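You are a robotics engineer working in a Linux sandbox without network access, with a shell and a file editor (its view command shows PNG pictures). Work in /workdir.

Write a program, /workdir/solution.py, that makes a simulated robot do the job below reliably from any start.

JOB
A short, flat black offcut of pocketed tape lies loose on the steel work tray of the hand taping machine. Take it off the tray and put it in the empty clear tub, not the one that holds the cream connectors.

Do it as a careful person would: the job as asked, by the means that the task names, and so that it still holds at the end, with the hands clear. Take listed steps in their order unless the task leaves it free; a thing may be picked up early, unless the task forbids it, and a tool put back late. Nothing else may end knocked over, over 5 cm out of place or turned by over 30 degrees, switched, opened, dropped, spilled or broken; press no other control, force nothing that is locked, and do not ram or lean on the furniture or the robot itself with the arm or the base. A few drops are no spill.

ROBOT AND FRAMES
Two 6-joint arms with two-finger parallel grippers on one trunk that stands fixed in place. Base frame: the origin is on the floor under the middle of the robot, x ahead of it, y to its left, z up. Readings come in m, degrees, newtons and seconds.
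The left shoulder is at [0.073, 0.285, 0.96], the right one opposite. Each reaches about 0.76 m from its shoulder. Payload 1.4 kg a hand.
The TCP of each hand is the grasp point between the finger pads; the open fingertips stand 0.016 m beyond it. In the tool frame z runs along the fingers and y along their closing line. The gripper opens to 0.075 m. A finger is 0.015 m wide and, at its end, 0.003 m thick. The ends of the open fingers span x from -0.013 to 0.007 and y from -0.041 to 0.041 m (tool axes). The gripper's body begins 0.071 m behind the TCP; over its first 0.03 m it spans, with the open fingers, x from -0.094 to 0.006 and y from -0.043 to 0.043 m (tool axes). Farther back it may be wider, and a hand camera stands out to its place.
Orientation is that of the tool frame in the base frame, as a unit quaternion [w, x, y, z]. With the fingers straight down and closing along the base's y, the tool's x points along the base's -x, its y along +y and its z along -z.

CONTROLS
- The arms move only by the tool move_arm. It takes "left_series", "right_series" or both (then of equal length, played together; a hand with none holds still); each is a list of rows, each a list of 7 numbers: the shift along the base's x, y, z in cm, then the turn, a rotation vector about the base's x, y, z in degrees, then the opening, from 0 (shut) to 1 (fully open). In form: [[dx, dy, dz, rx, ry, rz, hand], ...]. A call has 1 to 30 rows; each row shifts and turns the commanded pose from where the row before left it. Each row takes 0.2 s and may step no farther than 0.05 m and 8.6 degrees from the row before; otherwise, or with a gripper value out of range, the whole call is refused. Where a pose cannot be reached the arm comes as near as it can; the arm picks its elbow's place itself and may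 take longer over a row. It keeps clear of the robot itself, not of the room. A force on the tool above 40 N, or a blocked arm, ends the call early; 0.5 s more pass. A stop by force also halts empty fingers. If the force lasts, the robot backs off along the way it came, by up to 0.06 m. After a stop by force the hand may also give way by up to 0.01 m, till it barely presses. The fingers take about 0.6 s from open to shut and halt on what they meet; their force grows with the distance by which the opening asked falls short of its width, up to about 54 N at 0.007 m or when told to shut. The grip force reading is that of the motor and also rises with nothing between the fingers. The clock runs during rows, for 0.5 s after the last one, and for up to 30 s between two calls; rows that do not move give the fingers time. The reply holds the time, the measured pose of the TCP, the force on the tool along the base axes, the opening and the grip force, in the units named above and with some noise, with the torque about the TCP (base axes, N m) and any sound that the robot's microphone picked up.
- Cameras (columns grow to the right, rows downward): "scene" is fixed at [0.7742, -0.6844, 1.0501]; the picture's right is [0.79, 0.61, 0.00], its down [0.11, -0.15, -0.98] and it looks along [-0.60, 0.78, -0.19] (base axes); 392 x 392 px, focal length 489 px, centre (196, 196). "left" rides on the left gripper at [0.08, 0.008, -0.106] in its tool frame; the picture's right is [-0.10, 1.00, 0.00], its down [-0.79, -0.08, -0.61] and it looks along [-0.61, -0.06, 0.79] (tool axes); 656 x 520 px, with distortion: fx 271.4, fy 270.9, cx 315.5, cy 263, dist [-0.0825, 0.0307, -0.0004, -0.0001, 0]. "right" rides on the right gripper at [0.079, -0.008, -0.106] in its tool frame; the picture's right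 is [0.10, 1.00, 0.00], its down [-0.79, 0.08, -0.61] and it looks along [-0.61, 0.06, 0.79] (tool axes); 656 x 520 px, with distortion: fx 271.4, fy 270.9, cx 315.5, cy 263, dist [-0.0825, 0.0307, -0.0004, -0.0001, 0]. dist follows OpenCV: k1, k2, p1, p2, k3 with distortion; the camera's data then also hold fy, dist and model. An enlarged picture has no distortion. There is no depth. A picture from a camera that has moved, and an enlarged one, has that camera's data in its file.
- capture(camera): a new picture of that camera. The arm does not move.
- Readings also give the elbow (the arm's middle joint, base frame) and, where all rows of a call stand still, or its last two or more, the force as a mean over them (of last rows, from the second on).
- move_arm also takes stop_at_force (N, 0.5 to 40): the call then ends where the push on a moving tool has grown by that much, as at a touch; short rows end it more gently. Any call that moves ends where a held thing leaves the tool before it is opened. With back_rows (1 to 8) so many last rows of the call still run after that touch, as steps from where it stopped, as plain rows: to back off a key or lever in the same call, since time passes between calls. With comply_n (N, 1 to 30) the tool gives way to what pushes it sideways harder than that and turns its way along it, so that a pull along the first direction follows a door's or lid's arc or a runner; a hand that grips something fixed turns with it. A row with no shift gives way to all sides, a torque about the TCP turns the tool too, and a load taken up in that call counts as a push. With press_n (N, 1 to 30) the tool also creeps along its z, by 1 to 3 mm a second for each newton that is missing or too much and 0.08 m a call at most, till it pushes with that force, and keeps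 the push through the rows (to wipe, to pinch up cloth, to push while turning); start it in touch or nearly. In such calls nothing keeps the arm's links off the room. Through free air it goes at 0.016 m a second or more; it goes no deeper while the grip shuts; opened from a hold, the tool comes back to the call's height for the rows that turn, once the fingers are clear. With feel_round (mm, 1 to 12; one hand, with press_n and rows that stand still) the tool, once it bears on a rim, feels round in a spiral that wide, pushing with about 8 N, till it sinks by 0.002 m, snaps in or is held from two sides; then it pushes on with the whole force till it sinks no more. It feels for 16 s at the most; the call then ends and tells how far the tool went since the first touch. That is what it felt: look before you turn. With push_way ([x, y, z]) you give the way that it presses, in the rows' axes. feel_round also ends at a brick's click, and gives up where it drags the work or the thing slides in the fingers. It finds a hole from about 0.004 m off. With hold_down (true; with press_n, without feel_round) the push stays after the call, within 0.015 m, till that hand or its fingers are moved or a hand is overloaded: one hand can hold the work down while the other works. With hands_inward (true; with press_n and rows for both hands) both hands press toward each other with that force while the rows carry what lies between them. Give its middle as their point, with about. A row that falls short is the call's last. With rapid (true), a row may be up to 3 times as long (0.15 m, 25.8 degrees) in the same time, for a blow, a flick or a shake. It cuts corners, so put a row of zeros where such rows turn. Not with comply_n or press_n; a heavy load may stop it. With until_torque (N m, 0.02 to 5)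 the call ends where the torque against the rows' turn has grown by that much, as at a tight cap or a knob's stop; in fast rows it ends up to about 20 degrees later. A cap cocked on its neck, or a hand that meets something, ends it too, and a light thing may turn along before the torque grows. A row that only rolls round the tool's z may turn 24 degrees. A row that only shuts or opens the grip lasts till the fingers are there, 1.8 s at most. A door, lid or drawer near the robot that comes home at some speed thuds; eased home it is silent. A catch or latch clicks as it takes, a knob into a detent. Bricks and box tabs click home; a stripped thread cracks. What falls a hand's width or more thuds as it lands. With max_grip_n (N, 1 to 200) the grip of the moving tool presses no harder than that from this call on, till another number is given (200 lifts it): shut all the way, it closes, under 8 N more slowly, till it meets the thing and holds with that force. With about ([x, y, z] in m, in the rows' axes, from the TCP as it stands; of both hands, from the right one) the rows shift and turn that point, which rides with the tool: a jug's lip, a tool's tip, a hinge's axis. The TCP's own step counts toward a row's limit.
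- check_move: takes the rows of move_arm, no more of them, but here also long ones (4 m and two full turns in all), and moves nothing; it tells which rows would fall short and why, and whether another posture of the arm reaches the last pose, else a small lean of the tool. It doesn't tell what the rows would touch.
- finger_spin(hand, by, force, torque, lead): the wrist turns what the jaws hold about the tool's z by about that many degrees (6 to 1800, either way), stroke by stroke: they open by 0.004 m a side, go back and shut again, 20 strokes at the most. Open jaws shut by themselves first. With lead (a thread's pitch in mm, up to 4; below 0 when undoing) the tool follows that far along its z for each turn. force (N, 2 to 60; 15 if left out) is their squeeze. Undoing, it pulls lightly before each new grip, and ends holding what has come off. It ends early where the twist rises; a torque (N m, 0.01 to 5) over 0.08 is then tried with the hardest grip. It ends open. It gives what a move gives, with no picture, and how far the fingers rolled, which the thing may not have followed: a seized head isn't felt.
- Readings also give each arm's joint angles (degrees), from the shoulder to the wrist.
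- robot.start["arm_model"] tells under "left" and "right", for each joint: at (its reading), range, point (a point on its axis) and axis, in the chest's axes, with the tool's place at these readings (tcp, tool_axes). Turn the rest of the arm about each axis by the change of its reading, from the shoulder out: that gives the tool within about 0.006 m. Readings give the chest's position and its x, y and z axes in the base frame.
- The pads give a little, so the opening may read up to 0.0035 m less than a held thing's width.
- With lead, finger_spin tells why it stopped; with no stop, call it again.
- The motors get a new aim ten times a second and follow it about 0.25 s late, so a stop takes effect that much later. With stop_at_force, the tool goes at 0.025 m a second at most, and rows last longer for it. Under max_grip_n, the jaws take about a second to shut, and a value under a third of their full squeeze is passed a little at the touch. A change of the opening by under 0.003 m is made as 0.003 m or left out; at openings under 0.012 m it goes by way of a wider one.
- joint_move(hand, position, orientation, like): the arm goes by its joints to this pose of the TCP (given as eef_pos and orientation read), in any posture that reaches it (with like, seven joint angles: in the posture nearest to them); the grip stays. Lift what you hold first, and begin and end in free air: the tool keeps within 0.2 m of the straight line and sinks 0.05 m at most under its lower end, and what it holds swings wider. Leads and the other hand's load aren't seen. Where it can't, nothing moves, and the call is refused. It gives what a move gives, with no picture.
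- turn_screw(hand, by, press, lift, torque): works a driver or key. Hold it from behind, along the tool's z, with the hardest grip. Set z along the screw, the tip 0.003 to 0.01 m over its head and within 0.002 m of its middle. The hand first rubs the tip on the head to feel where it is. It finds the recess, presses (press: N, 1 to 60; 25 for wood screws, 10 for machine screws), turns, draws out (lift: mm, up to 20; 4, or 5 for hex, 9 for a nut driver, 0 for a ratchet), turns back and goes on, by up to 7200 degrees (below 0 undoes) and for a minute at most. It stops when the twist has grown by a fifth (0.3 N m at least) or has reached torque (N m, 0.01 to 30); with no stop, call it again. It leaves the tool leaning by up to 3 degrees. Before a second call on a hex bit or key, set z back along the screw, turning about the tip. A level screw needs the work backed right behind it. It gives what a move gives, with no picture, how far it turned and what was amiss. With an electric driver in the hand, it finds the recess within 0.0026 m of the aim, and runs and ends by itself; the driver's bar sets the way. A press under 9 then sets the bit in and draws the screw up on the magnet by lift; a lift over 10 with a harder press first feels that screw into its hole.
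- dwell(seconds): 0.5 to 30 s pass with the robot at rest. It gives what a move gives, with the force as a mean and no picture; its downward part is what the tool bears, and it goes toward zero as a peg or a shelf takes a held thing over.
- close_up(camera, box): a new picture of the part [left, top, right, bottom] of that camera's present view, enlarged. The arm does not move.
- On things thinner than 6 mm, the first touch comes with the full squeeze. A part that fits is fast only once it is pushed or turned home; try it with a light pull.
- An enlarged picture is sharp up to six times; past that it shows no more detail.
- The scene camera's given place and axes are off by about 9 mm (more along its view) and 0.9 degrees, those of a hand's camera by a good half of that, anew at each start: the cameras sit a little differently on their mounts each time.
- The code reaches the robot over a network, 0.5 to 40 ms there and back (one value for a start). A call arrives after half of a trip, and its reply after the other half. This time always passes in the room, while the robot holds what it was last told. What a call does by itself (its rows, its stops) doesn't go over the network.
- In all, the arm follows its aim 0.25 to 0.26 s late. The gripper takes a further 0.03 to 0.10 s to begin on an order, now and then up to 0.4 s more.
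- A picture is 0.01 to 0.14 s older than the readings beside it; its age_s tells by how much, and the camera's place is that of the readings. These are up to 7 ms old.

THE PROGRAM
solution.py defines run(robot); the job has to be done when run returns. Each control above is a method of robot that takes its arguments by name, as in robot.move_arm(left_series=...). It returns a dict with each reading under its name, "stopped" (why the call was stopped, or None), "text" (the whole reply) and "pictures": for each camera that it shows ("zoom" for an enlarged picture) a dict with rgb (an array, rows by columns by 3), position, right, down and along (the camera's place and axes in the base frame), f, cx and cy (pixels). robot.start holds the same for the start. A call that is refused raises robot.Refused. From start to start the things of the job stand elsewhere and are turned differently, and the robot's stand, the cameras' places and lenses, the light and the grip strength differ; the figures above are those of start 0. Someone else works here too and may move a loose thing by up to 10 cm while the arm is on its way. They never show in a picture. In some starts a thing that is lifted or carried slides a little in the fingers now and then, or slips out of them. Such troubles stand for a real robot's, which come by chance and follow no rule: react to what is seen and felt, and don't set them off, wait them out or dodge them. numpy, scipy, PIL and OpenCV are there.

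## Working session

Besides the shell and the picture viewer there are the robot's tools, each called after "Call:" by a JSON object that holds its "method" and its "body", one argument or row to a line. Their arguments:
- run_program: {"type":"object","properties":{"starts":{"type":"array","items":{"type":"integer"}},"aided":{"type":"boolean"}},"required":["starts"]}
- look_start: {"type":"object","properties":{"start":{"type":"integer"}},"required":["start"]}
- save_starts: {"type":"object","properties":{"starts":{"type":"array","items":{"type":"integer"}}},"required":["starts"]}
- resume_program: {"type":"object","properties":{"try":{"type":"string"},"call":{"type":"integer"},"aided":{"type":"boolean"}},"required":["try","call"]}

Start 0 reads:
t: 0.0
left_eef_pos: [0.2716, 0.0105, 0.989]
left_orientation: [-0.001, 0.002, 1.0, -0.004]
left_force: [-1.0, 1.0, -0.7]
left_ft_torque: [-0.02, -0.01, -0.01]
left_width: 0.0749
left_finger_force: 0.0
left_joint angles: [48.4, 25.7, 0.0, 70.9, 83.1, 89.6, 48.2]
left_elbow: [0.1489, 0.1989, 1.1979]
right_eef_pos: [0.3002, -0.2572, 0.9877]
right_orientation: [0.006, 0.001, 1.0, 0.005]
right_force: [-1.0, -0.3, 0.4]
right_ft_torque: [0.0, 0.01, -0.02]
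right_width: 0.0749
right_finger_force: 0.2
right_joint angles: [8.3, 2.6, 0.0, 100.0, 76.6, 89.5, 8.4]
right_elbow: [0.0919, -0.295, 1.2241]
chest position: [-0.0, 0.0001, 0.96]
chest axes: [[1.0, -0.0002, 0.0], [0.0002, 1.0, 0.0], [0.0, 0.0, 1.0]]
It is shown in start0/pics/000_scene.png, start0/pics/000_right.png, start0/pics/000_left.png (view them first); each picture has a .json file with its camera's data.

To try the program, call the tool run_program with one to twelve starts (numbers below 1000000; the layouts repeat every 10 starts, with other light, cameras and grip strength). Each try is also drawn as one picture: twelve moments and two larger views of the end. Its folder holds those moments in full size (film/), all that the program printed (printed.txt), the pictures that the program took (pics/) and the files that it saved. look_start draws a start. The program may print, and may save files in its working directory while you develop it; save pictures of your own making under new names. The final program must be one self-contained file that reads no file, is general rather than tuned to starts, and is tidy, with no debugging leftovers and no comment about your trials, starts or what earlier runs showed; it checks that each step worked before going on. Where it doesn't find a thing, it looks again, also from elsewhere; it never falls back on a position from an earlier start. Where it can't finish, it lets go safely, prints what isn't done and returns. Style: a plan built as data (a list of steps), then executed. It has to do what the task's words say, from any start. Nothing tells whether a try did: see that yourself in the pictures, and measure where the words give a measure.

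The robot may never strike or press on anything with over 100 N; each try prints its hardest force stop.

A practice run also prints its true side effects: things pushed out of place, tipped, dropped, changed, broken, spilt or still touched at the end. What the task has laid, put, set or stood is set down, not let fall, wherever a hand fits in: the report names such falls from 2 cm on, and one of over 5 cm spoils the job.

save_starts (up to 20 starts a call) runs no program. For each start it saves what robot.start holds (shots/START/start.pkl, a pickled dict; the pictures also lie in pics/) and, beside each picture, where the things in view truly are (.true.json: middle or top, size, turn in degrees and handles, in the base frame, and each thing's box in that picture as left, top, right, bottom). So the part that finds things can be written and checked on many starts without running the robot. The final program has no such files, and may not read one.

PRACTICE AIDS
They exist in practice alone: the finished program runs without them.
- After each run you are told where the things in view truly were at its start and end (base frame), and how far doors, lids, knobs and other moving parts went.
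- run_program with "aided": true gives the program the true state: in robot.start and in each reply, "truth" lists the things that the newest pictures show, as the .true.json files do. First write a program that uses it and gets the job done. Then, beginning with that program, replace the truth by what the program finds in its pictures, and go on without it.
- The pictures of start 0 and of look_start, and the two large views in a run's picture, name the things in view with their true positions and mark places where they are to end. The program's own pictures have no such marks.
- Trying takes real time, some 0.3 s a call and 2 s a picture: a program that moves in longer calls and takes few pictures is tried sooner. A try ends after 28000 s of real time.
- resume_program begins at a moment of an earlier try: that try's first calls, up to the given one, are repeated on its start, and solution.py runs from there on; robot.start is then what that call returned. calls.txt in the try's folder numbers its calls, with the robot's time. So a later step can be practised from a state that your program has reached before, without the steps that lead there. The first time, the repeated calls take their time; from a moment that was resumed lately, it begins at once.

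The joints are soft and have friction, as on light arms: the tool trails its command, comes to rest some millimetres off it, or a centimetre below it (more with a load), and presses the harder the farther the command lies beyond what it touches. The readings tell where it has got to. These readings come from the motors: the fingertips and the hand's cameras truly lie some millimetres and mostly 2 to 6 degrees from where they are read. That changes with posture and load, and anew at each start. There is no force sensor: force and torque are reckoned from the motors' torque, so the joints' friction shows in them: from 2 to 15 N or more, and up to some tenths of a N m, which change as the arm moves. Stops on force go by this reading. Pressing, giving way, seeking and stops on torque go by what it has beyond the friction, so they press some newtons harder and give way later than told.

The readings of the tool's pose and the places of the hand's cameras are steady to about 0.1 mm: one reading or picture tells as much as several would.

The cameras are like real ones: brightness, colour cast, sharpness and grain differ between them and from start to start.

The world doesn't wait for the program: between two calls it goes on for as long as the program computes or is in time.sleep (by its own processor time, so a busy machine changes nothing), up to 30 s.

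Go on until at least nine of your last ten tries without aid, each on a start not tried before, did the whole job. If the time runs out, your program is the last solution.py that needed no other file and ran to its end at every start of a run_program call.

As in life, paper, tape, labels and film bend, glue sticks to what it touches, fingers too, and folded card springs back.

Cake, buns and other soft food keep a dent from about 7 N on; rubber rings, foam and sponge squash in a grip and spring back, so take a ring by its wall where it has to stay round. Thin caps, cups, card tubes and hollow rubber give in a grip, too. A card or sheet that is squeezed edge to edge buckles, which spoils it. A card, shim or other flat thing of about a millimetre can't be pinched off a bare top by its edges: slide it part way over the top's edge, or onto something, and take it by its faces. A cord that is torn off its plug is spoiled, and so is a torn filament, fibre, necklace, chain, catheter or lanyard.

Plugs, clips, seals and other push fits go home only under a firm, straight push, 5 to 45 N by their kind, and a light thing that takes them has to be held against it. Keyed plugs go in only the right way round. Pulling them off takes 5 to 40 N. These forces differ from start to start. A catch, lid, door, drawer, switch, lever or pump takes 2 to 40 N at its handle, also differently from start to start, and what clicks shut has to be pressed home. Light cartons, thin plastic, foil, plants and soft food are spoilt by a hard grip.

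```bash
cd /workdir; ls -laR . | head -50; cat start0/pics/*.json; nproc; free -g; python3 -c "import cv2, scipy, numpy; print(cv2.__version__, scipy.__version__, numpy.__version__)"
```

```text
.:
total 16
drwxr-xr-x  4 agent agent 4096 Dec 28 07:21 .
drwxr-xr-x 22 root  root  4096 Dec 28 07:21 ..
drwxr-xr-x  2 agent agent 4096 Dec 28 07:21 pics
drwxr-xr-x  3 agent agent 4096 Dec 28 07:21 start0

./pics:
total 8
drwxr-xr-x 2 agent agent 4096 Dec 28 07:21 .
drwxr-xr-x 4 agent agent 4096 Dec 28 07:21 ..

./start0:
total 12
drwxr-xr-x 3 agent agent 4096 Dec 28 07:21 .
drwxr-xr-x 4 agent agent 4096 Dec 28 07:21 ..
drwxr-xr-x 2 agent agent 4096 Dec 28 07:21 pics

./start0/pics:
total 1252
drwxr-xr-x 2 agent agent   4096 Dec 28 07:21 .
drwxr-xr-x 3 agent agent   4096 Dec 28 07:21 ..
-rw-r--r-- 1 agent agent    280 Jan  1  1970 000_left.json
-rw-r--r-- 1 agent agent 488991 Jan  1  1970 000_left.png
-rw-r--r-- 1 agent agent    275 Jan  1  1970 000_right.json
-rw-r--r-- 1 agent agent 544224 Jan  1  1970 000_right.png
-rw-r--r-- 1 agent agent    198 Jan  1  1970 000_scene.json
-rw-r--r-- 1 agent agent 224180 Jan  1  1970 000_scene.png
{"position": [0.1926, 0.0197, 1.0967], "right": [0.1006, 0.9949, -0.0111], "down": [0.7878, -0.0729, 0.6116], "along": [0.6076, -0.0702, -0.7911], "f": 271.4, "cx": 315.5, "cy": 263.0, "fy": 270.9, "dist": [-0.0825, 0.0307, -0.0004, -0.0001, 0], "model": "radial", "age_s": 0.114}{"position": [0.2189, -0.2663, 1.0935], "right": [-0.0961, 0.9953, 0.0073], "down": [0.78, 0.0708, 0.6218], "along": [0.6184, 0.0655, -0.7832], "f": 271.4, "cx": 315.5, "cy": 263.0, "fy": 270.9, "dist": [-0.0825, 0.0307, -0.0004, -0.0001, 0], "model": "radial", "age_s": 0.1}{"position": [0.7742, -0.6844, 1.0501], "right": [0.7902, 0.6129, 0.0], "down": [0.1138, -0.1467, -0.9826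], "along": [-0.6022, 0.7764, -0.1857], "f": 488.8, "cx": 196.0, "cy": 196.0, "age_s": 0.097}2
               total        used        free      shared  buff/cache   available
Mem:               3           0           3           0           0           3
Swap:              0           0           0
4.12.0 1.16.1 2.3.5
```

View /workdir/start0/pics/000_scene.png

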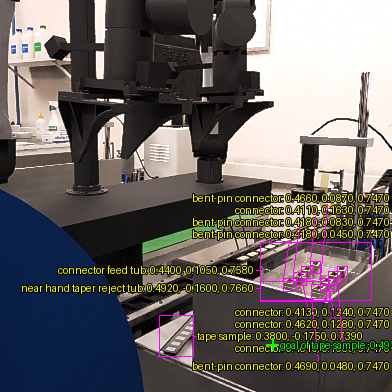

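View /workdir/start0/pics/000_right.png

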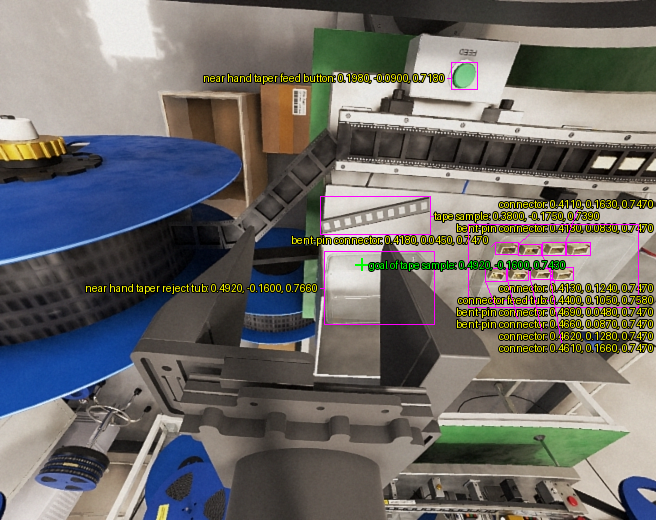

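View /workdir/start0/pics/000_left.png

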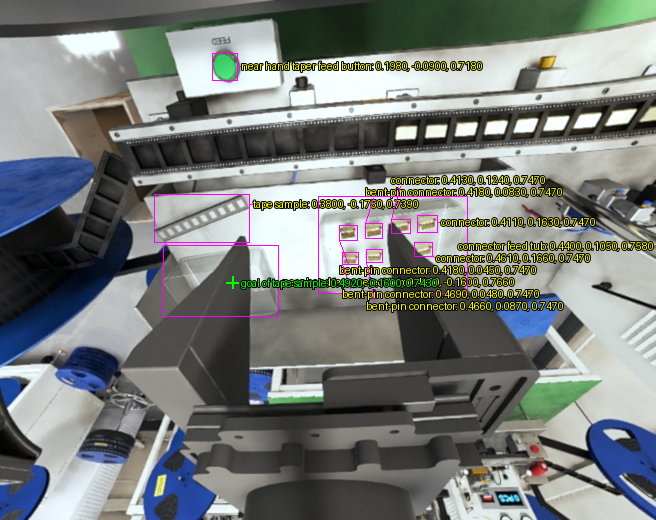

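Call:
{"method": "save_starts", "body": {
  "starts": [0,1,2,3,4,5,6,7,8,9,10,11,12,13,14,15,16,17,18,19]
}}

```text
shots/0: start.pkl, pics/000_scene.true.json, pics/000_right.true.json, pics/000_left.true.json
shots/1: start.pkl, pics/000_scene.true.json, pics/000_right.true.json, pics/000_left.true.json
shots/2: start.pkl, pics/000_scene.true.json, pics/000_right.true.json, pics/000_left.true.json
shots/3: start.pkl, pics/000_scene.true.json, pics/000_right.true.json, pics/000_left.true.json
shots/4: start.pkl, pics/000_scene.true.json, pics/000_right.true.json, pics/000_left.true.json
shots/5: start.pkl, pics/000_scene.true.json, pics/000_right.true.json, pics/000_left.true.json
shots/6: start.pkl, pics/000_scene.true.json, pics/000_right.true.json, pics/000_left.true.json
shots/7: start.pkl, pics/000_scene.true.json, pics/000_right.true.json, pics/000_left.true.json
shots/8: start.pkl, pics/000_scene.true.json, pics/000_right.true.json, pics/000_left.true.json
shots/9: start.pkl, pics/000_scene.true.json, pics/000_right.true.json, pics/000_left.true.json
shots/10: start.pkl, pics/000_scene.true.json, pics/000_right.true.json, pics/000_left.true.json
shots/11: start.pkl, pics/000_scene.true.json, pics/000_right.true.json, pics/000_left.true.json
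shots/12: start.pkl, pics/000_scene.true.json, pics/000_right.true.json, pics/000_left.true.json
shots/13: start.pkl, pics/000_scene.true.json, pics/000_right.true.json, pics/000_left.true.json
shots/14: start.pkl, pics/000_scene.true.json, pics/000_right.true.json, pics/000_left.true.json
shots/15: start.pkl, pics/000_scene.true.json, pics/000_right.true.json, pics/000_left.true.json
shots/16: start.pkl, pics/000_scene.true.json, pics/000_right.true.json, pics/000_left.true.json
shots/17: start.pkl, pics/000_scene.true.json, pics/000_right.true.json, pics/000_left.true.json
shots/18: start.pkl, pics/000_scene.true.json, pics/000_right.true.json, pics/000_left.true.json
shots/19: start.pkl, pics/000_scene.true.json, pics/000_right.true.json, pics/000_left.true.json
```

```bash
cd /workdir; ls shots/0 shots/0/pics; cat shots/0/pics/000_right.true.json; echo; python3 -c "
import pickle
s=pickle.load(open('shots/0/start.pkl','rb'))
for k,v in s.items():
    if k=='pictures':
        for c,p in v.items(): print(c,{a:(b if a!='rgb' else b.shape) for a,b in p.items()})
    else: print(k,':',v)
"
```

```text
shots/0:
pics
start.pkl

shots/0/pics:
000_left.json
000_left.png
000_left.true.json
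000_right.json
000_right.png
000_right.true.json
000_scene.json
000_scene.png
000_scene.true.json
{"time_s": 0.0, "things": [{"name": "tape sample", "centre": [0.38, -0.175, 0.739], "size": [0.16, 0.024, 0.006], "yaw": -73.0, "tilt": 0, "foot_top_z": [0.736, 0.742], "box": [320, 196, 430, 234]}, {"name": "near hand taper reject tub", "centre": [0.492, -0.16, 0.766], "size": [0.16, 0.11, 0.06], "yaw": 96.0, "tilt": 0, "foot_top_z": [0.736, 0.796], "box": [324, 251, 434, 324]}, {"name": "bent-pin connector", "centre": [0.418, 0.045, 0.747], "size": [0.024, 0.014, 0.014], "yaw": -83.0, "tilt": 0, "foot_top_z": [0.74, 0.754], "box": [495, 242, 518, 254]}, {"name": "bent-pin connector", "centre": [0.418, 0.083, 0.747], "size": [0.024, 0.014, 0.014], "yaw": -84.0, "tilt": 0, "foot_top_z": [0.74, 0.754], "box": [518, 244, 541, 255]}, {"name": "near hand taper feed button", "centre": [0.198, -0.09, 0.718], "handles": [[0.198, -0.09, 0.722]], "moves": "slides", "axis": [0.0, 0.0, -1.0], "now": -0.0, "shut_open": [0.0, 0.004], "box": [451, 62, 477, 89]}, {"name": "connector", "centre": [0.413, 0.124, 0.747], "size": [0.024, 0.014, 0.014], "yaw": -84.0, "tilt": 0, "foot_top_z": [0.74, 0.754], "box": [542, 242, 566, 255]}, {"name": "connector feed tub", "centre": [0.44, 0.105, 0.758], "size": [0.2, 0.135, 0.045], "yaw": -86.0, "tilt": 0, "foot_top_z": [0.736, 0.781], "box": [468, 224, 638, 307]}, {"name": "bent-pin connector", "centre": [0.469, 0.048, 0.747], "size": [0.024, 0.014, 0.014], "yaw": -95.0, "tilt": 0, "foot_top_z": [0.74, 0.754], "box": [485, 268, 506, 281]}, {"name": "connector", "centre": [0.411, 0.163, 0.747], "size": [0.024, 0.014, 0.014], "yaw": -77.0, "tilt": 0, "foot_top_z": [0.74, 0.754], "box": [565, 242, 590, 255]}, {"name": "bent-pin connector", "centre": [0.466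, 0.087, 0.747], "size": [0.024, 0.014, 0.014], "yaw": -91.0, "tilt": 0, "foot_top_z": [0.74, 0.754], "box": [507, 268, 528, 280]}, {"name": "connector", "centre": [0.462, 0.128, 0.747], "size": [0.024, 0.014, 0.014], "yaw": -86.0, "tilt": 0, "foot_top_z": [0.74, 0.754], "box": [530, 268, 552, 279]}, {"name": "connector", "centre": [0.461, 0.166, 0.747], "size": [0.024, 0.014, 0.014], "yaw": -77.0, "tilt": 0, "foot_top_z": [0.74, 0.754], "box": [550, 267, 573, 280]}]}
stopped : None
text : t: 0.0
left_eef_pos: [0.2716, 0.0105, 0.989]
left_orientation: [-0.001, 0.002, 1.0, -0.004]
left_force: [-1.0, 1.0, -0.7]
left_ft_torque: [-0.02, -0.01, -0.01]
left_width: 0.0749
left_finger_force: 0.0
left_joint angles: [48.4, 25.7, 0.0, 70.9, 83.1, 89.6, 48.2]
left_elbow: [0.1489, 0.1989, 1.1979]
right_eef_pos: [0.3002, -0.2572, 0.9877]
right_orientation: [0.006, 0.001, 1.0, 0.005]
right_force: [-1.0, -0.3, 0.4]
right_ft_torque: [0.0, 0.01, -0.02]
right_width: 0.0749
right_finger_force: 0.2
right_joint angles: [8.3, 2.6, 0.0, 100.0, 76.6, 89.5, 8.4]
right_elbow: [0.0919, -0.295, 1.2241]
chest position: [-0.0, 0.0001, 0.96]
chest axes: [[1.0, -0.0002, 0.0], [0.0002, 1.0, 0.0], [0.0, 0.0, 1.0]]
t : 0.0
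left_eef_pos : [0.2716, 0.0105, 0.989]
left_orientation : [-0.001, 0.002, 1.0, -0.004]
left_force : [-1.0, 1.0, -0.7]
left_ft_torque : [-0.02, -0.01, -0.01]
left_width : 0.0749
left_finger_force : 0.0
left_joint angles : [48.4, 25.7, 0.0, 70.9, 83.1, 89.6, 48.2]
left_elbow : [0.1489, 0.1989, 1.1979]
right_eef_pos : [0.3002, -0.2572, 0.9877]
right_orientation : [0.006, 0.001, 1.0, 0.005]
right_force : [-1.0, -0.3, 0.4]
right_ft_torque : [0.0, 0.01, -0.02]
right_width : 0.0749
right_finger_force : 0.2
right_joint angles : [8.3, 2.6, 0.0, 100.0, 76.6, 89.5, 8.4]
right_elbow : [0.0919, -0.295, 1.2241]
chest position : [-0.0, 0.0001, 0.96]
chest axes : [[1.0, -0.0002, 0.0], [0.0002, 1.0, 0.0], [0.0, 0.0, 1.0]]
scene {'position': array([ 0.7742, -0.6844,  1.0501]), 'right': array([0.7902, 0.6129, 0.    ]), 'down': array([ 0.1138, -0.1467, -0.9826]), 'along': array([-0.6022,  0.7764, -0.1857]), 'f': 488.8, 'cx': 196.0, 'cy': 196.0, 'age_s': 0.097, 'rgb': (392, 392, 3)}
right {'position': array([ 0.2189, -0.2663,  1.0935]), 'right': array([-0.0961,  0.9953,  0.0073]), 'down': array([0.78  , 0.0708, 0.6218]), 'along': array([ 0.6184,  0.0655, -0.7832]), 'f': 271.4, 'cx': 315.5, 'cy': 263.0, 'fy': 270.9, 'dist': array([-0.0825,  0.0307, -0.0004, -0.0001,  0.    ]), 'model': 'radial', 'age_s': 0.1, 'rgb': (520, 656, 3)}
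left {'position': array([0.1926, 0.0197, 1.0967]), 'right': array([ 0.1006,  0.9949, -0.0111]), 'down': array([ 0.7878, -0.0729,  0.6116]), 'along': array([ 0.6076, -0.0702, -0.7911]), 'f': 271.4, 'cx': 315.5, 'cy': 263.0, 'fy': 270.9, 'dist': array([-0.0825,  0.0307, -0.0004, -0.0001,  0.    ]), 'model': 'radial', 'age_s': 0.114, 'rgb': (520, 656, 3)}
arm_model : {'left': {'at': [48.4, 25.73, 0.0, 70.87, 83.07, 89.59, 48.24], 'range': [[-148.0, 173.0], [-88.0, 118.0], [0.0, 0.0], [2.0, 175.0], [-88.0, 88.0], [2.0, 178.0], [-118.0, 118.0]], 'point': [[0.06, 0.3, -0.0409], [0.0733, 0.285, 0.0], [0.0733, 0.285, 0.0], [0.1494, 0.1993, 0.2378], [0.3155, 0.0122, 0.2693], [0.3421, -0.0177, 0.1955], [0.3158, 0.0116, 0.16]], 'axis': [[0.0, 0.0, -1.0], [0.7478, 0.664, 0.0], [0.0, 0.0, 0.0], [0.7478, 0.664, 0.0], [0.7478, 0.664, 0.0], [0.664, -0.7478, 0.0058], [0.0015, 0.0091, 1.0]], 'slides': [False, False, False, False, False, False, False], 'tcp': [0.2716, 0.0105, 0.029], 'tool_axes': [[-1.0, 0.0027, 0.0015], [0.0027, 1.0, -0.0091], [-0.0015, -0.0091, -1.0]]}, 'right': {'at': [8.32, 2.61, 0.0, 100.04, 76.59, 89.52, 8.4], 'range': [[-148.0, 173.0], [-88.0, 118.0], [0.0, 0.0], [2.0, 175.0], [-88.0, 88.0], [2.0, 178.0], [-118.0, 118.0]], 'point': [[0.06, -0.3, -0.0409], [0.0798, -0.2971, 0.0], [0.0798, -0.2971, 0.0], [0.0917, -0.2953, 0.2637], [0.3412, -0.2589, 0.2686], [0.3813, -0.253, 0.1951], [0.3426, -0.2584, 0.1593]], 'axis': [[0.0, 0.0, 1.0], [-0.1446, 0.9895, 0.0], [0.0, 0.0, 0.0], [-0.1446, 0.9895, 0.0], [-0.1446, 0.9895, 0.0], [-0.9894, -0.1446, -0.0133], [0.0119, 0.0103, -0.9999]], 'slides': [False, False, False, False, False, False, False], 'tcp': [0.3002, -0.257, 0.0278], 'tool_axes': [[-0.9999, 0.0015, -0.0119], [0.0014, 0.9999, 0.0103], [0.0119, 0.0103, -0.9999]]}}
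```

```bash
cd /workdir; cat > tab.py <<'E'
import pickle, json, sys, numpy as np
for i in map(int,sys.argv[1:]):
    s=pickle.load(open(f'shots/{i}/start.pkl','rb'))
    th={}
    for c in ['scene','right','left']:
        for t in json.load(open(f'shots/{i}/pics/000_{c}.true.json'))['things']:
            th.setdefault(t['name'],t)
    print(i, 'L',s['left_eef_pos'],'R',s['right_eef_pos'], 'scene',s['pictures']['scene']['position'], s['chest position'], s['chest axes'][0])
    for n,t in th.items():
        if 'connector' in n and 'tub' not in n: continue
        print('    ',n,t['centre'],t.get('size'),t.get('yaw'),t.get('foot_top_z'))
E
python3 tab.py $(seq 0 19)
python3 -c "
import cv2, numpy as np
for c in ['right','left','scene']:
    ims=[cv2.imread(f'shots/{i}/pics/000_{c}.png') for i in range(12)]
    n=3 if c!='scene' else 4
    rows=[np.hstack(ims[k:k+n]) for k in range(0,12,n)]
    cv2.imwrite(f'm_{c}.png',np.vstack(rows))
"
```

```text
0 L [0.2716, 0.0105, 0.989] R [0.3002, -0.2572, 0.9877] scene [ 0.7742 -0.6844  1.0501] [-0.0, 0.0001, 0.96] [1.0, -0.0002, 0.0]
     tape sample [0.38, -0.175, 0.739] [0.16, 0.024, 0.006] -73.0 [0.736, 0.742]
     near hand taper reject tub [0.492, -0.16, 0.766] [0.16, 0.11, 0.06] 96.0 [0.736, 0.796]
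     near hand taper feed button [0.198, -0.09, 0.718] None None None
     connector feed tub [0.44, 0.105, 0.758] [0.2, 0.135, 0.045] -86.0 [0.736, 0.781]
1 L [0.2606, 0.0846, 0.9872] R [0.3505, -0.2484, 0.9874] scene [0.9437 0.3619 1.1368] [0.0001, -0.0001, 0.96] [1.0, -0.0002, 0.0]
     tape sample [0.427, -0.08, 0.739] [0.16, 0.024, 0.006] 103.0 [0.736, 0.742]
     near hand taper reject tub [0.573, -0.095, 0.766] [0.16, 0.11, 0.06] -98.0 [0.736, 0.796]
     near hand taper feed button [0.248, -0.04, 0.718] None None None
     connector feed tub [0.49, 0.18, 0.758] [0.2, 0.135, 0.045] -86.0 [0.736, 0.781]
     near hand taper carrier tape reel [0.454, -0.6, 0.75] None None None
2 L [0.2972, 0.1519, 1.0108] R [0.3133, -0.1176, 0.9877] scene [ 0.62   -0.6332  1.1588] [-0.0001, -0.0, 0.9601] [1.0, -0.0002, 0.0]
     tape sample [0.445, -0.024, 0.739] [0.16, 0.024, 0.006] -64.0 [0.736, 0.742]
     near hand taper reject tub [0.58, 0.024, 0.766] [0.16, 0.11, 0.06] 101.0 [0.736, 0.796]
     near hand taper feed button [0.248, -0.04, 0.718] None None None
     connector feed tub [0.49, 0.249, 0.758] [0.2, 0.135, 0.045] -86.0 [0.736, 0.781]
3 L [0.2626, 0.0754, 1.009] R [0.3078, -0.1246, 0.9875] scene [0.0513 0.5904 1.0481] [-0.0, -0.0003, 0.96] [1.0, -0.0002, 0.0]
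     tape sample [0.432, -0.013, 0.739] [0.16, 0.024, 0.006] 59.0 [0.736, 0.742]
     near hand taper reject tub [0.575, -0.046, 0.766] [0.16, 0.11, 0.06] -93.0 [0.736, 0.796]
     near hand taper feed button [0.248, -0.04, 0.718] None None None
     connector feed tub [0.49, 0.179, 0.758] [0.2, 0.135, 0.045] -86.0 [0.736, 0.781]
4 L [0.2663, 0.0642, 0.9878] R [0.3436, -0.266, 0.9875] scene [0.0186 0.8392 1.1998] [0.0, 0.0, 0.96] [1.0, -0.0002, 0.0]
     tape sample [0.45, -0.093, 0.739] [0.16, 0.024, 0.006] -90.0 [0.736, 0.742]
     near hand taper reject tub [0.567, -0.099, 0.766] [0.16, 0.11, 0.06] 104.0 [0.736, 0.796]
     near hand taper feed button [0.248, -0.09, 0.718] None None None
     connector feed tub [0.49, 0.117, 0.758] [0.2, 0.135, 0.045] -86.0 [0.736, 0.781]
5 L [0.269, 0.0466, 0.9884] R [0.3285, -0.2192, 0.9879] scene [ 0.1774 -0.7018  1.1675] [-0.0001, 0.0001, 0.96] [1.0, -0.0002, 0.0]
     tape sample [0.464, -0.087, 0.739] [0.16, 0.024, 0.006] -105.0 [0.736, 0.742]
     near hand taper reject tub [0.579, -0.079, 0.766] [0.16, 0.11, 0.06] -101.0 [0.736, 0.796]
     near hand taper feed button [0.248, -0.04, 0.718] None None None
     connector feed tub [0.49, 0.174, 0.758] [0.2, 0.135, 0.045] -86.0 [0.736, 0.781]
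6 L [0.2682, 0.0465, 0.9885] R [0.3156, -0.2353, 1.0094] scene [ 0.9739 -0.4445  1.1743] [-0.0, 0.0, 0.96] [1.0, -0.0002, 0.0]
     tape sample [0.429, -0.084, 0.739] [0.16, 0.024, 0.006] -63.0 [0.736, 0.742]
     near hand taper reject tub [0.556, -0.096, 0.766] [0.16, 0.11, 0.06] -80.0 [0.736, 0.796]
     near hand taper feed button [0.248, -0.09, 0.718] None None None
     connector feed tub [0.49, 0.122, 0.758] [0.2, 0.135, 0.045] -86.0 [0.736, 0.781]
7 L [0.3132, 0.1168, 0.9879] R [0.302, -0.1392, 0.9875] scene [ 0.0426 -0.6489  1.0775] [-0.0001, -0.0001, 0.9601] [1.0, -0.0002, 0.0]
     tape sample [0.381, -0.021, 0.739] [0.16, 0.024, 0.006] -62.0 [0.736, 0.742]
     near hand taper reject tub [0.525, -0.048, 0.766] [0.16, 0.11, 0.06] -93.0 [0.736, 0.796]
     connector feed tub [0.44, 0.177, 0.758] [0.2, 0.135, 0.045] -86.0 [0.736, 0.781]
     near hand taper feed button [0.198, -0.09, 0.718] None None None
8 L [0.2583, 0.0894, 1.0169] R [0.2947, -0.1537, 1.0183] scene [ 1.0369 -0.2062  1.1936] [0.0, -0.0, 0.9601] [1.0, -0.0002, 0.0]
     tape sample [0.462, -0.065, 0.739] [0.16, 0.024, 0.006] -77.0 [0.736, 0.742]
     near hand taper reject tub [0.575, 0.023, 0.766] [0.16, 0.11, 0.06] -93.0 [0.736, 0.796]
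     near hand taper feed button [0.248, -0.04, 0.718] None None None
     connector feed tub [0.49, 0.248, 0.758] [0.2, 0.135, 0.045] -86.0 [0.736, 0.781]
9 L [0.2658, 0.0578, 0.988] R [0.3184, -0.233, 0.9873] scene [ 0.9997 -0.2975  1.172 ] [-0.0001, 0.0001, 0.96] [1.0, -0.0002, 0.0]
     tape sample [0.371, -0.092, 0.739] [0.16, 0.024, 0.006] -72.0 [0.736, 0.742]
     near hand taper reject tub [0.516, -0.057, 0.766] [0.16, 0.11, 0.06] -108.0 [0.736, 0.796]
     near hand taper feed button [0.198, -0.09, 0.718] None None None
     connector feed tub [0.44, 0.202, 0.758] [0.2, 0.135, 0.045] -86.0 [0.736, 0.781]
10 L [0.2716, -0.0114, 0.9894] R [0.2601, -0.2967, 0.9872] scene [0.0781 0.8098 1.2386] [0.0001, -0.0001, 0.9598] [1.0, 0.0, 0.0]
     tape sample [0.38, -0.175, 0.739] [0.16, 0.024, 0.006] -73.0 [0.736, 0.742]
     near hand taper reject tub [0.492, -0.16, 0.766] [0.16, 0.11, 0.06] 96.0 [0.736, 0.796]
     near hand taper feed button [0.198, -0.09, 0.718] None None None
     connector feed tub [0.44, 0.105, 0.758] [0.2, 0.135, 0.045] -86.0 [0.736, 0.781]
     near hand taper carrier tape reel [0.404, -0.65, 0.75] None None None
11 L [0.2671, 0.0604, 0.9876] R [0.2922, -0.1608, 0.987] scene [0.1965 0.5899 1.1921] [0.0001, -0.0001, 0.9599] [1.0, -0.0002, 0.0]
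     tape sample [0.427, -0.08, 0.739] [0.16, 0.024, 0.006] 103.0 [0.736, 0.742]
     near hand taper reject tub [0.573, -0.095, 0.766] [0.16, 0.11, 0.06] -98.0 [0.736, 0.796]
     near hand taper feed button [0.248, -0.04, 0.718] None None None
     connector feed tub [0.49, 0.18, 0.758] [0.2, 0.135, 0.045] -86.0 [0.736, 0.781]
12 L [0.3072, 0.1288, 0.9877] R [0.3071, -0.1324, 1.0097] scene [ 0.2038 -0.6548  1.1113] [-0.0, 0.0001, 0.96] [1.0, -0.0002, 0.0]
     tape sample [0.445, -0.024, 0.739] [0.16, 0.024, 0.006] -64.0 [0.736, 0.742]
     near hand taper reject tub [0.58, 0.024, 0.766] [0.16, 0.11, 0.06] 101.0 [0.736, 0.796]
     near hand taper feed button [0.248, -0.04, 0.718] None None None
     connector feed tub [0.49, 0.249, 0.758] [0.2, 0.135, 0.045] -86.0 [0.736, 0.781]
13 L [0.2598, 0.0803, 0.9878] R [0.3044, -0.133, 0.9877] scene [0.7801 0.5738 1.0873] [0.0001, 0.0001, 0.9599] [1.0, -0.0002, 0.0]
     tape sample [0.432, -0.013, 0.739] [0.16, 0.024, 0.006] 59.0 [0.736, 0.742]
     near hand taper reject tub [0.575, -0.046, 0.766] [0.16, 0.11, 0.06] -93.0 [0.736, 0.796]
     near hand taper feed button [0.248, -0.04, 0.718] None None None
     connector feed tub [0.49, 0.179, 0.758] [0.2, 0.135, 0.045] -86.0 [0.736, 0.781]
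14 L [0.2636, 0.0724, 0.9875] R [0.3158, -0.2347, 0.9871] scene [ 0.0697 -0.6896  1.0753] [0.0001, -0.0, 0.9598] [1.0, -0.0002, 0.0]
     tape sample [0.45, -0.093, 0.739] [0.16, 0.024, 0.006] -90.0 [0.736, 0.742]
     near hand taper reject tub [0.567, -0.099, 0.766] [0.16, 0.11, 0.06] 104.0 [0.736, 0.796]
     near hand taper feed button [0.248, -0.09, 0.718] None None None
     connector feed tub [0.49, 0.117, 0.758] [0.2, 0.135, 0.045] -86.0 [0.736, 0.781]
15 L [0.2637, 0.0723, 0.9876] R [0.3346, -0.2099, 0.9876] scene [0.9491 0.3681 1.1506] [0.0, -0.0001, 0.96] [1.0, -0.0002, 0.0]
     tape sample [0.464, -0.087, 0.739] [0.16, 0.024, 0.006] -105.0 [0.736, 0.742]
     near hand taper reject tub [0.579, -0.079, 0.766] [0.16, 0.11, 0.06] -101.0 [0.736, 0.796]
     near hand taper feed button [0.248, -0.04, 0.718] None None None
     connector feed tub [0.49, 0.174, 0.758] [0.2, 0.135, 0.045] -86.0 [0.736, 0.781]
16 L [0.2716, 0.0346, 0.9881] R [0.2779, -0.185, 1.0082] scene [ 1.0311 -0.3531  1.1459] [-0.0001, -0.0001, 0.9601] [1.0, -0.0002, 0.0]
     tape sample [0.429, -0.084, 0.739] [0.16, 0.024, 0.006] -63.0 [0.736, 0.742]
     near hand taper reject tub [0.556, -0.096, 0.766] [0.16, 0.11, 0.06] -80.0 [0.736, 0.796]
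     near hand taper feed button [0.248, -0.09, 0.718] None None None
     connector feed tub [0.49, 0.122, 0.758] [0.2, 0.135, 0.045] -86.0 [0.736, 0.781]
17 L [0.3041, 0.134, 0.9879] R [0.3327, -0.2106, 0.9874] scene [ 0.4323 -0.7136  1.1585] [0.0, -0.0001, 0.96] [1.0, -0.0002, 0.0]
     tape sample [0.381, -0.021, 0.739] [0.16, 0.024, 0.006] -62.0 [0.736, 0.742]
     near hand taper reject tub [0.525, -0.048, 0.766] [0.16, 0.11, 0.06] -93.0 [0.736, 0.796]
     connector feed tub [0.44, 0.177, 0.758] [0.2, 0.135, 0.045] -86.0 [0.736, 0.781]
     near hand taper feed button [0.198, -0.09, 0.718] None None None
18 L [0.2631, 0.0761, 0.9874] R [0.2895, -0.1655, 0.9873] scene [ 1.0401 -0.1837  1.2022] [0.0001, -0.0001, 0.96] [1.0, -0.0002, 0.0]
     tape sample [0.462, -0.065, 0.739] [0.16, 0.024, 0.006] -77.0 [0.736, 0.742]
     near hand taper reject tub [0.575, 0.023, 0.766] [0.16, 0.11, 0.06] -93.0 [0.736, 0.796]
     near hand taper feed button [0.248, -0.04, 0.718] None None None
     connector feed tub [0.49, 0.248, 0.758] [0.2, 0.135, 0.045] -86.0 [0.736, 0.781]
19 L [0.262, 0.0741, 0.988] R [0.3343, -0.2094, 0.9876] scene [ 0.9562 -0.3577  1.2108] [-0.0, 0.0001, 0.9601] [1.0, -0.0002, 0.0]
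     tape sample [0.371, -0.092, 0.739] [0.16, 0.024, 0.006] -72.0 [0.736, 0.742]
     near hand taper reject tub [0.516, -0.057, 0.766] [0.16, 0.11, 0.06] -108.0 [0.736, 0.796]
     near hand taper feed button [0.198, -0.09, 0.718] None None None
     connector feed tub [0.44, 0.202, 0.758] [0.2, 0.135, 0.045] -86.0 [0.736, 0.781]
```

View /workdir/m_right.png

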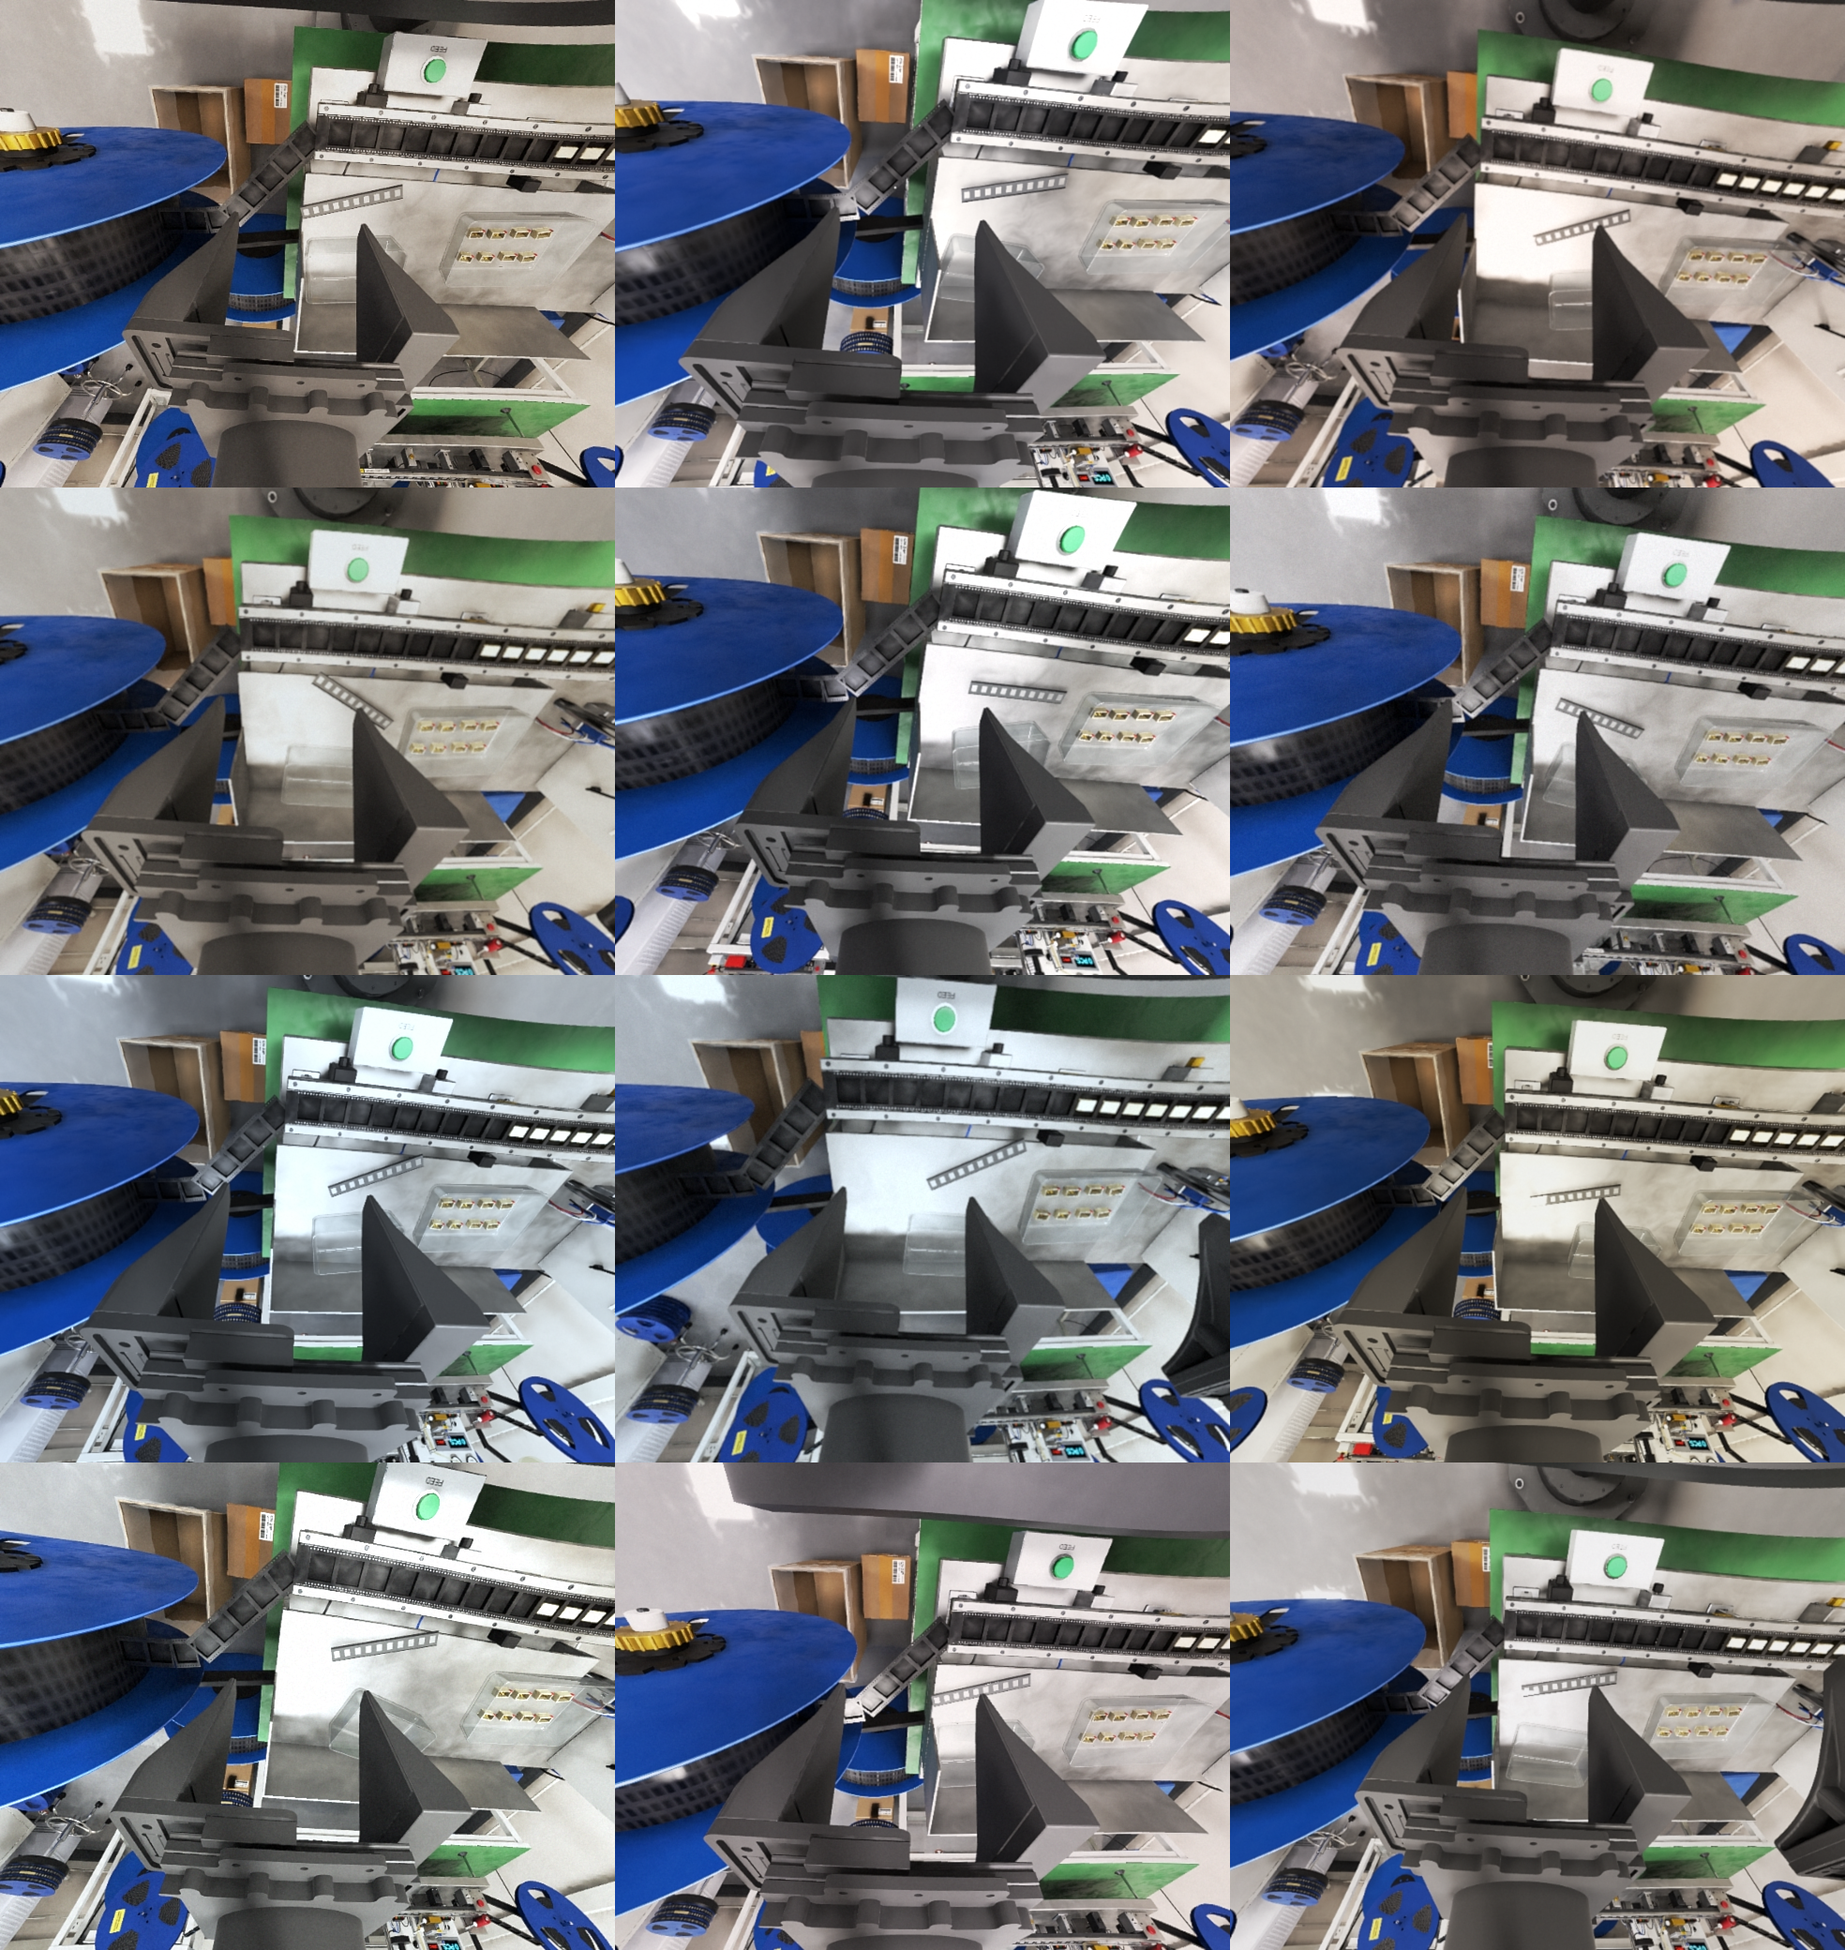

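View /workdir/m_scene.png

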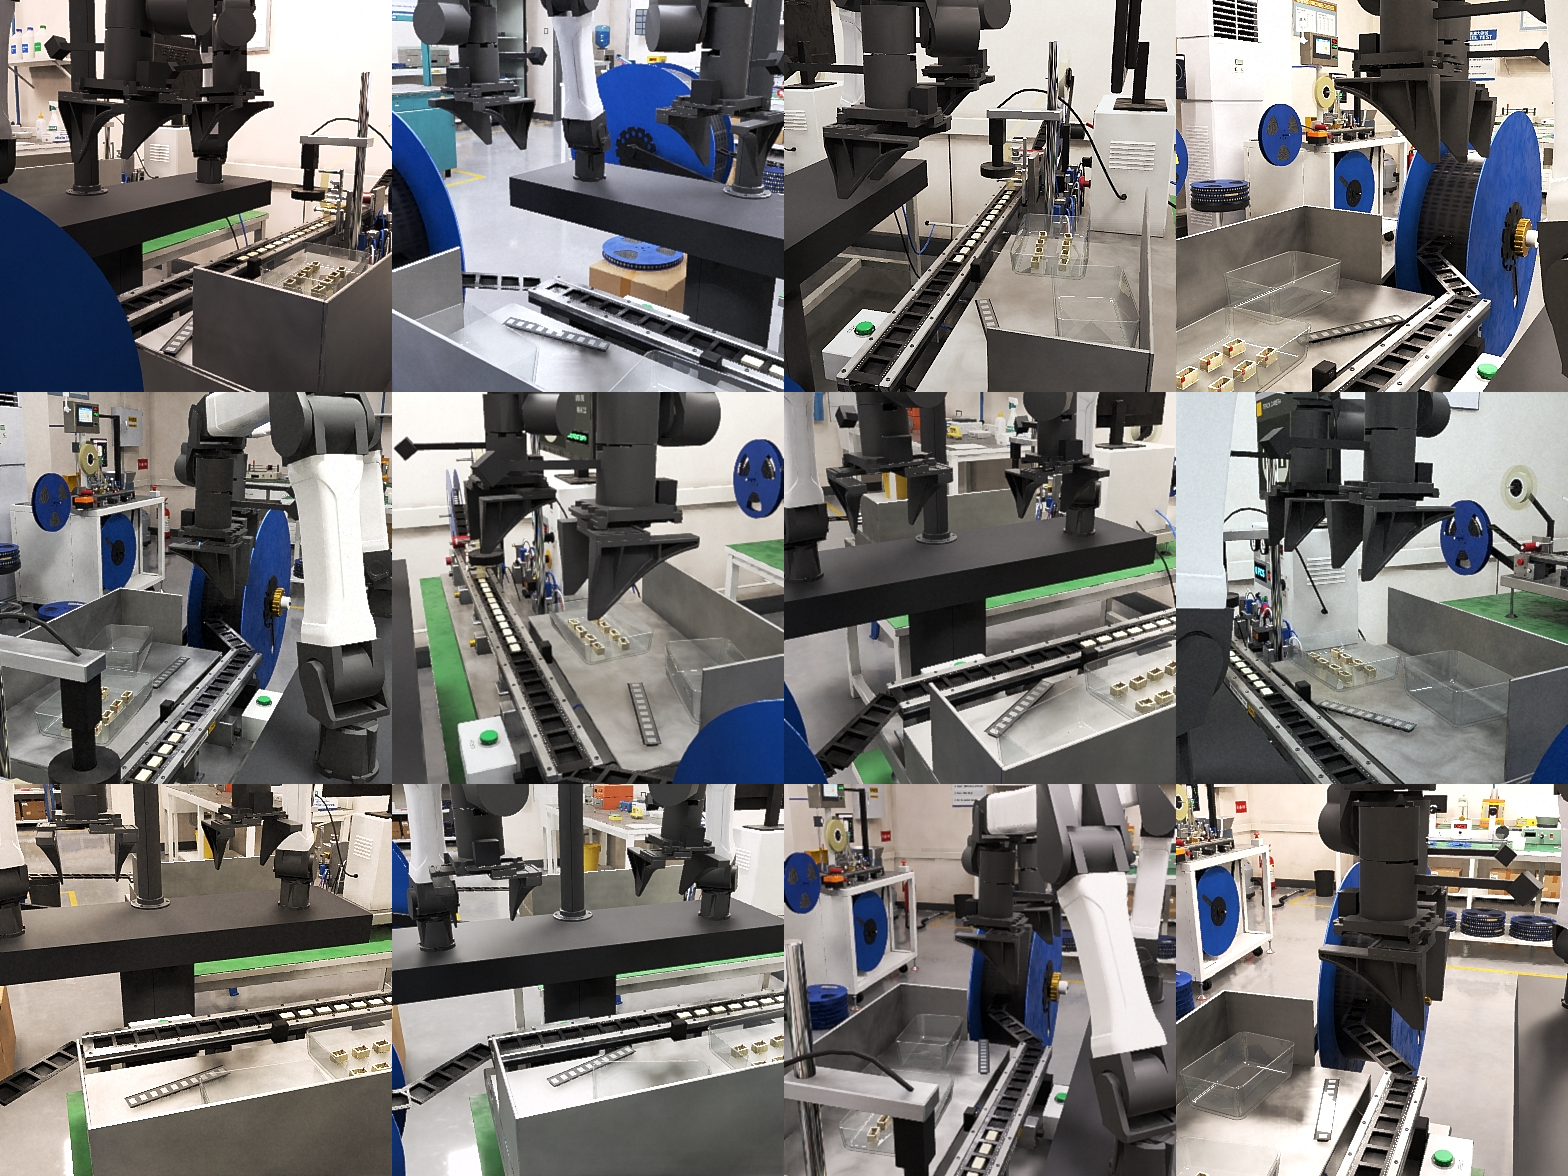

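```bash
cd /workdir; mkdir -p dev; cat > dev/common.py <<'E'
import pickle, json, numpy as np, cv2
from scipy.spatial.transform import Rotation as Rot
from scipy.optimize import least_squares
def Kof(p): return np.array([[p['f'],0,p['cx']],[0,p.get('fy',p['f']),p['cy']],[0,0,1.]])
def Rof(p): 
    R=np.array([p['right'],p['down'],p['along']],float).T
    u,_,vt=np.linalg.svd(R); return u@vt
def proj(p,X,R=None,t=None):
    R=Rof(p) if R is None else R; t=np.array(p['position']) if t is None else t
    Xc=(np.asarray(X,float).reshape(-1,3)-t)@R
    d=np.array(p.get('dist',np.zeros(5)),float)
    return cv2.projectPoints(Xc,np.zeros(3),np.zeros(3),Kof(p),d)[0].reshape(-1,2)
def corners(t):
    c=np.array(t['centre']); s=np.array(t['size'])/2; R=Rot.from_euler('z',t['yaw'],degrees=True).as_matrix()
    return np.array([c+R@(s*np.array([a,b,e])) for a in(-1,1) for b in(-1,1) for e in(-1,1)])
def truepose(p,things,W=656,H=520):
    th=[t for t in things if 'size' in t and t['box'][0]>1 and t['box'][1]>1 and t['box'][2]<W-2 and t['box'][3]<H-2]
    R0=Rof(p); t0=np.array(p['position'])
    def res(x):
        R=Rot.from_rotvec(x[:3]).as_matrix()@R0; r=[]
        for t in th:
            q=proj(p,corners(t),R,t0+x[3:]); r+=list(np.r_[q.min(0),q.max(0)]-t['box'])
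        return np.r_[r,x[3:]*30]
    o=least_squares(res,np.zeros(6))
    return Rot.from_rotvec(o.x[:3]).as_matrix()@R0,t0+o.x[3:],o.x,np.sqrt(np.mean(o.fun**2))
E
python3 -c "
import sys; sys.path.insert(0,'dev')
from common import *
np.set_printoptions(precision=1,suppress=True)
for i in range(20):
    s=pickle.load(open(f'shots/{i}/start.pkl','rb'))
    o=[]
    for c in ['right','left']:
        p=s['pictures'][c]; th=json.load(open(f'shots/{i}/pics/000_{c}.true.json'))['things']
        R,t,x,r=truepose(p,th)
        o+=[c,np.degrees(x[:3]),x[3:]*1000,round(r,2),p['f'],p['cx'],p['cy']]
    print(i,*o)
"
python3 -c "
import cv2, numpy as np
a=cv2.imread('shots/11/pics/000_scene.png')[180:392,0:260]; b=cv2.imread('shots/3/pics/000_scene.png')[180:392,0:260]
cv2.imwrite('t.png',cv2.resize(np.hstack([a,b]),None,fx=3.5,fy=3.5,interpolation=cv2.INTER_CUBIC))"
```

```text
Traceback (most recent call last):
  File "<string>", line 10, in <module>
    R,t,x,r=truepose(p,th)
            ~~~~~~~~^^^^^^
  File "/workdir/dev/common.py", line 17, in truepose
    th=[t for t in things if 'size' in t and t['box'][0]>1 and t['box'][1]>1 and t['box'][2]<W-2 and t['box'][3]<H-2]
                                             ~^^^^^^^
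KeyError: 'box'
```

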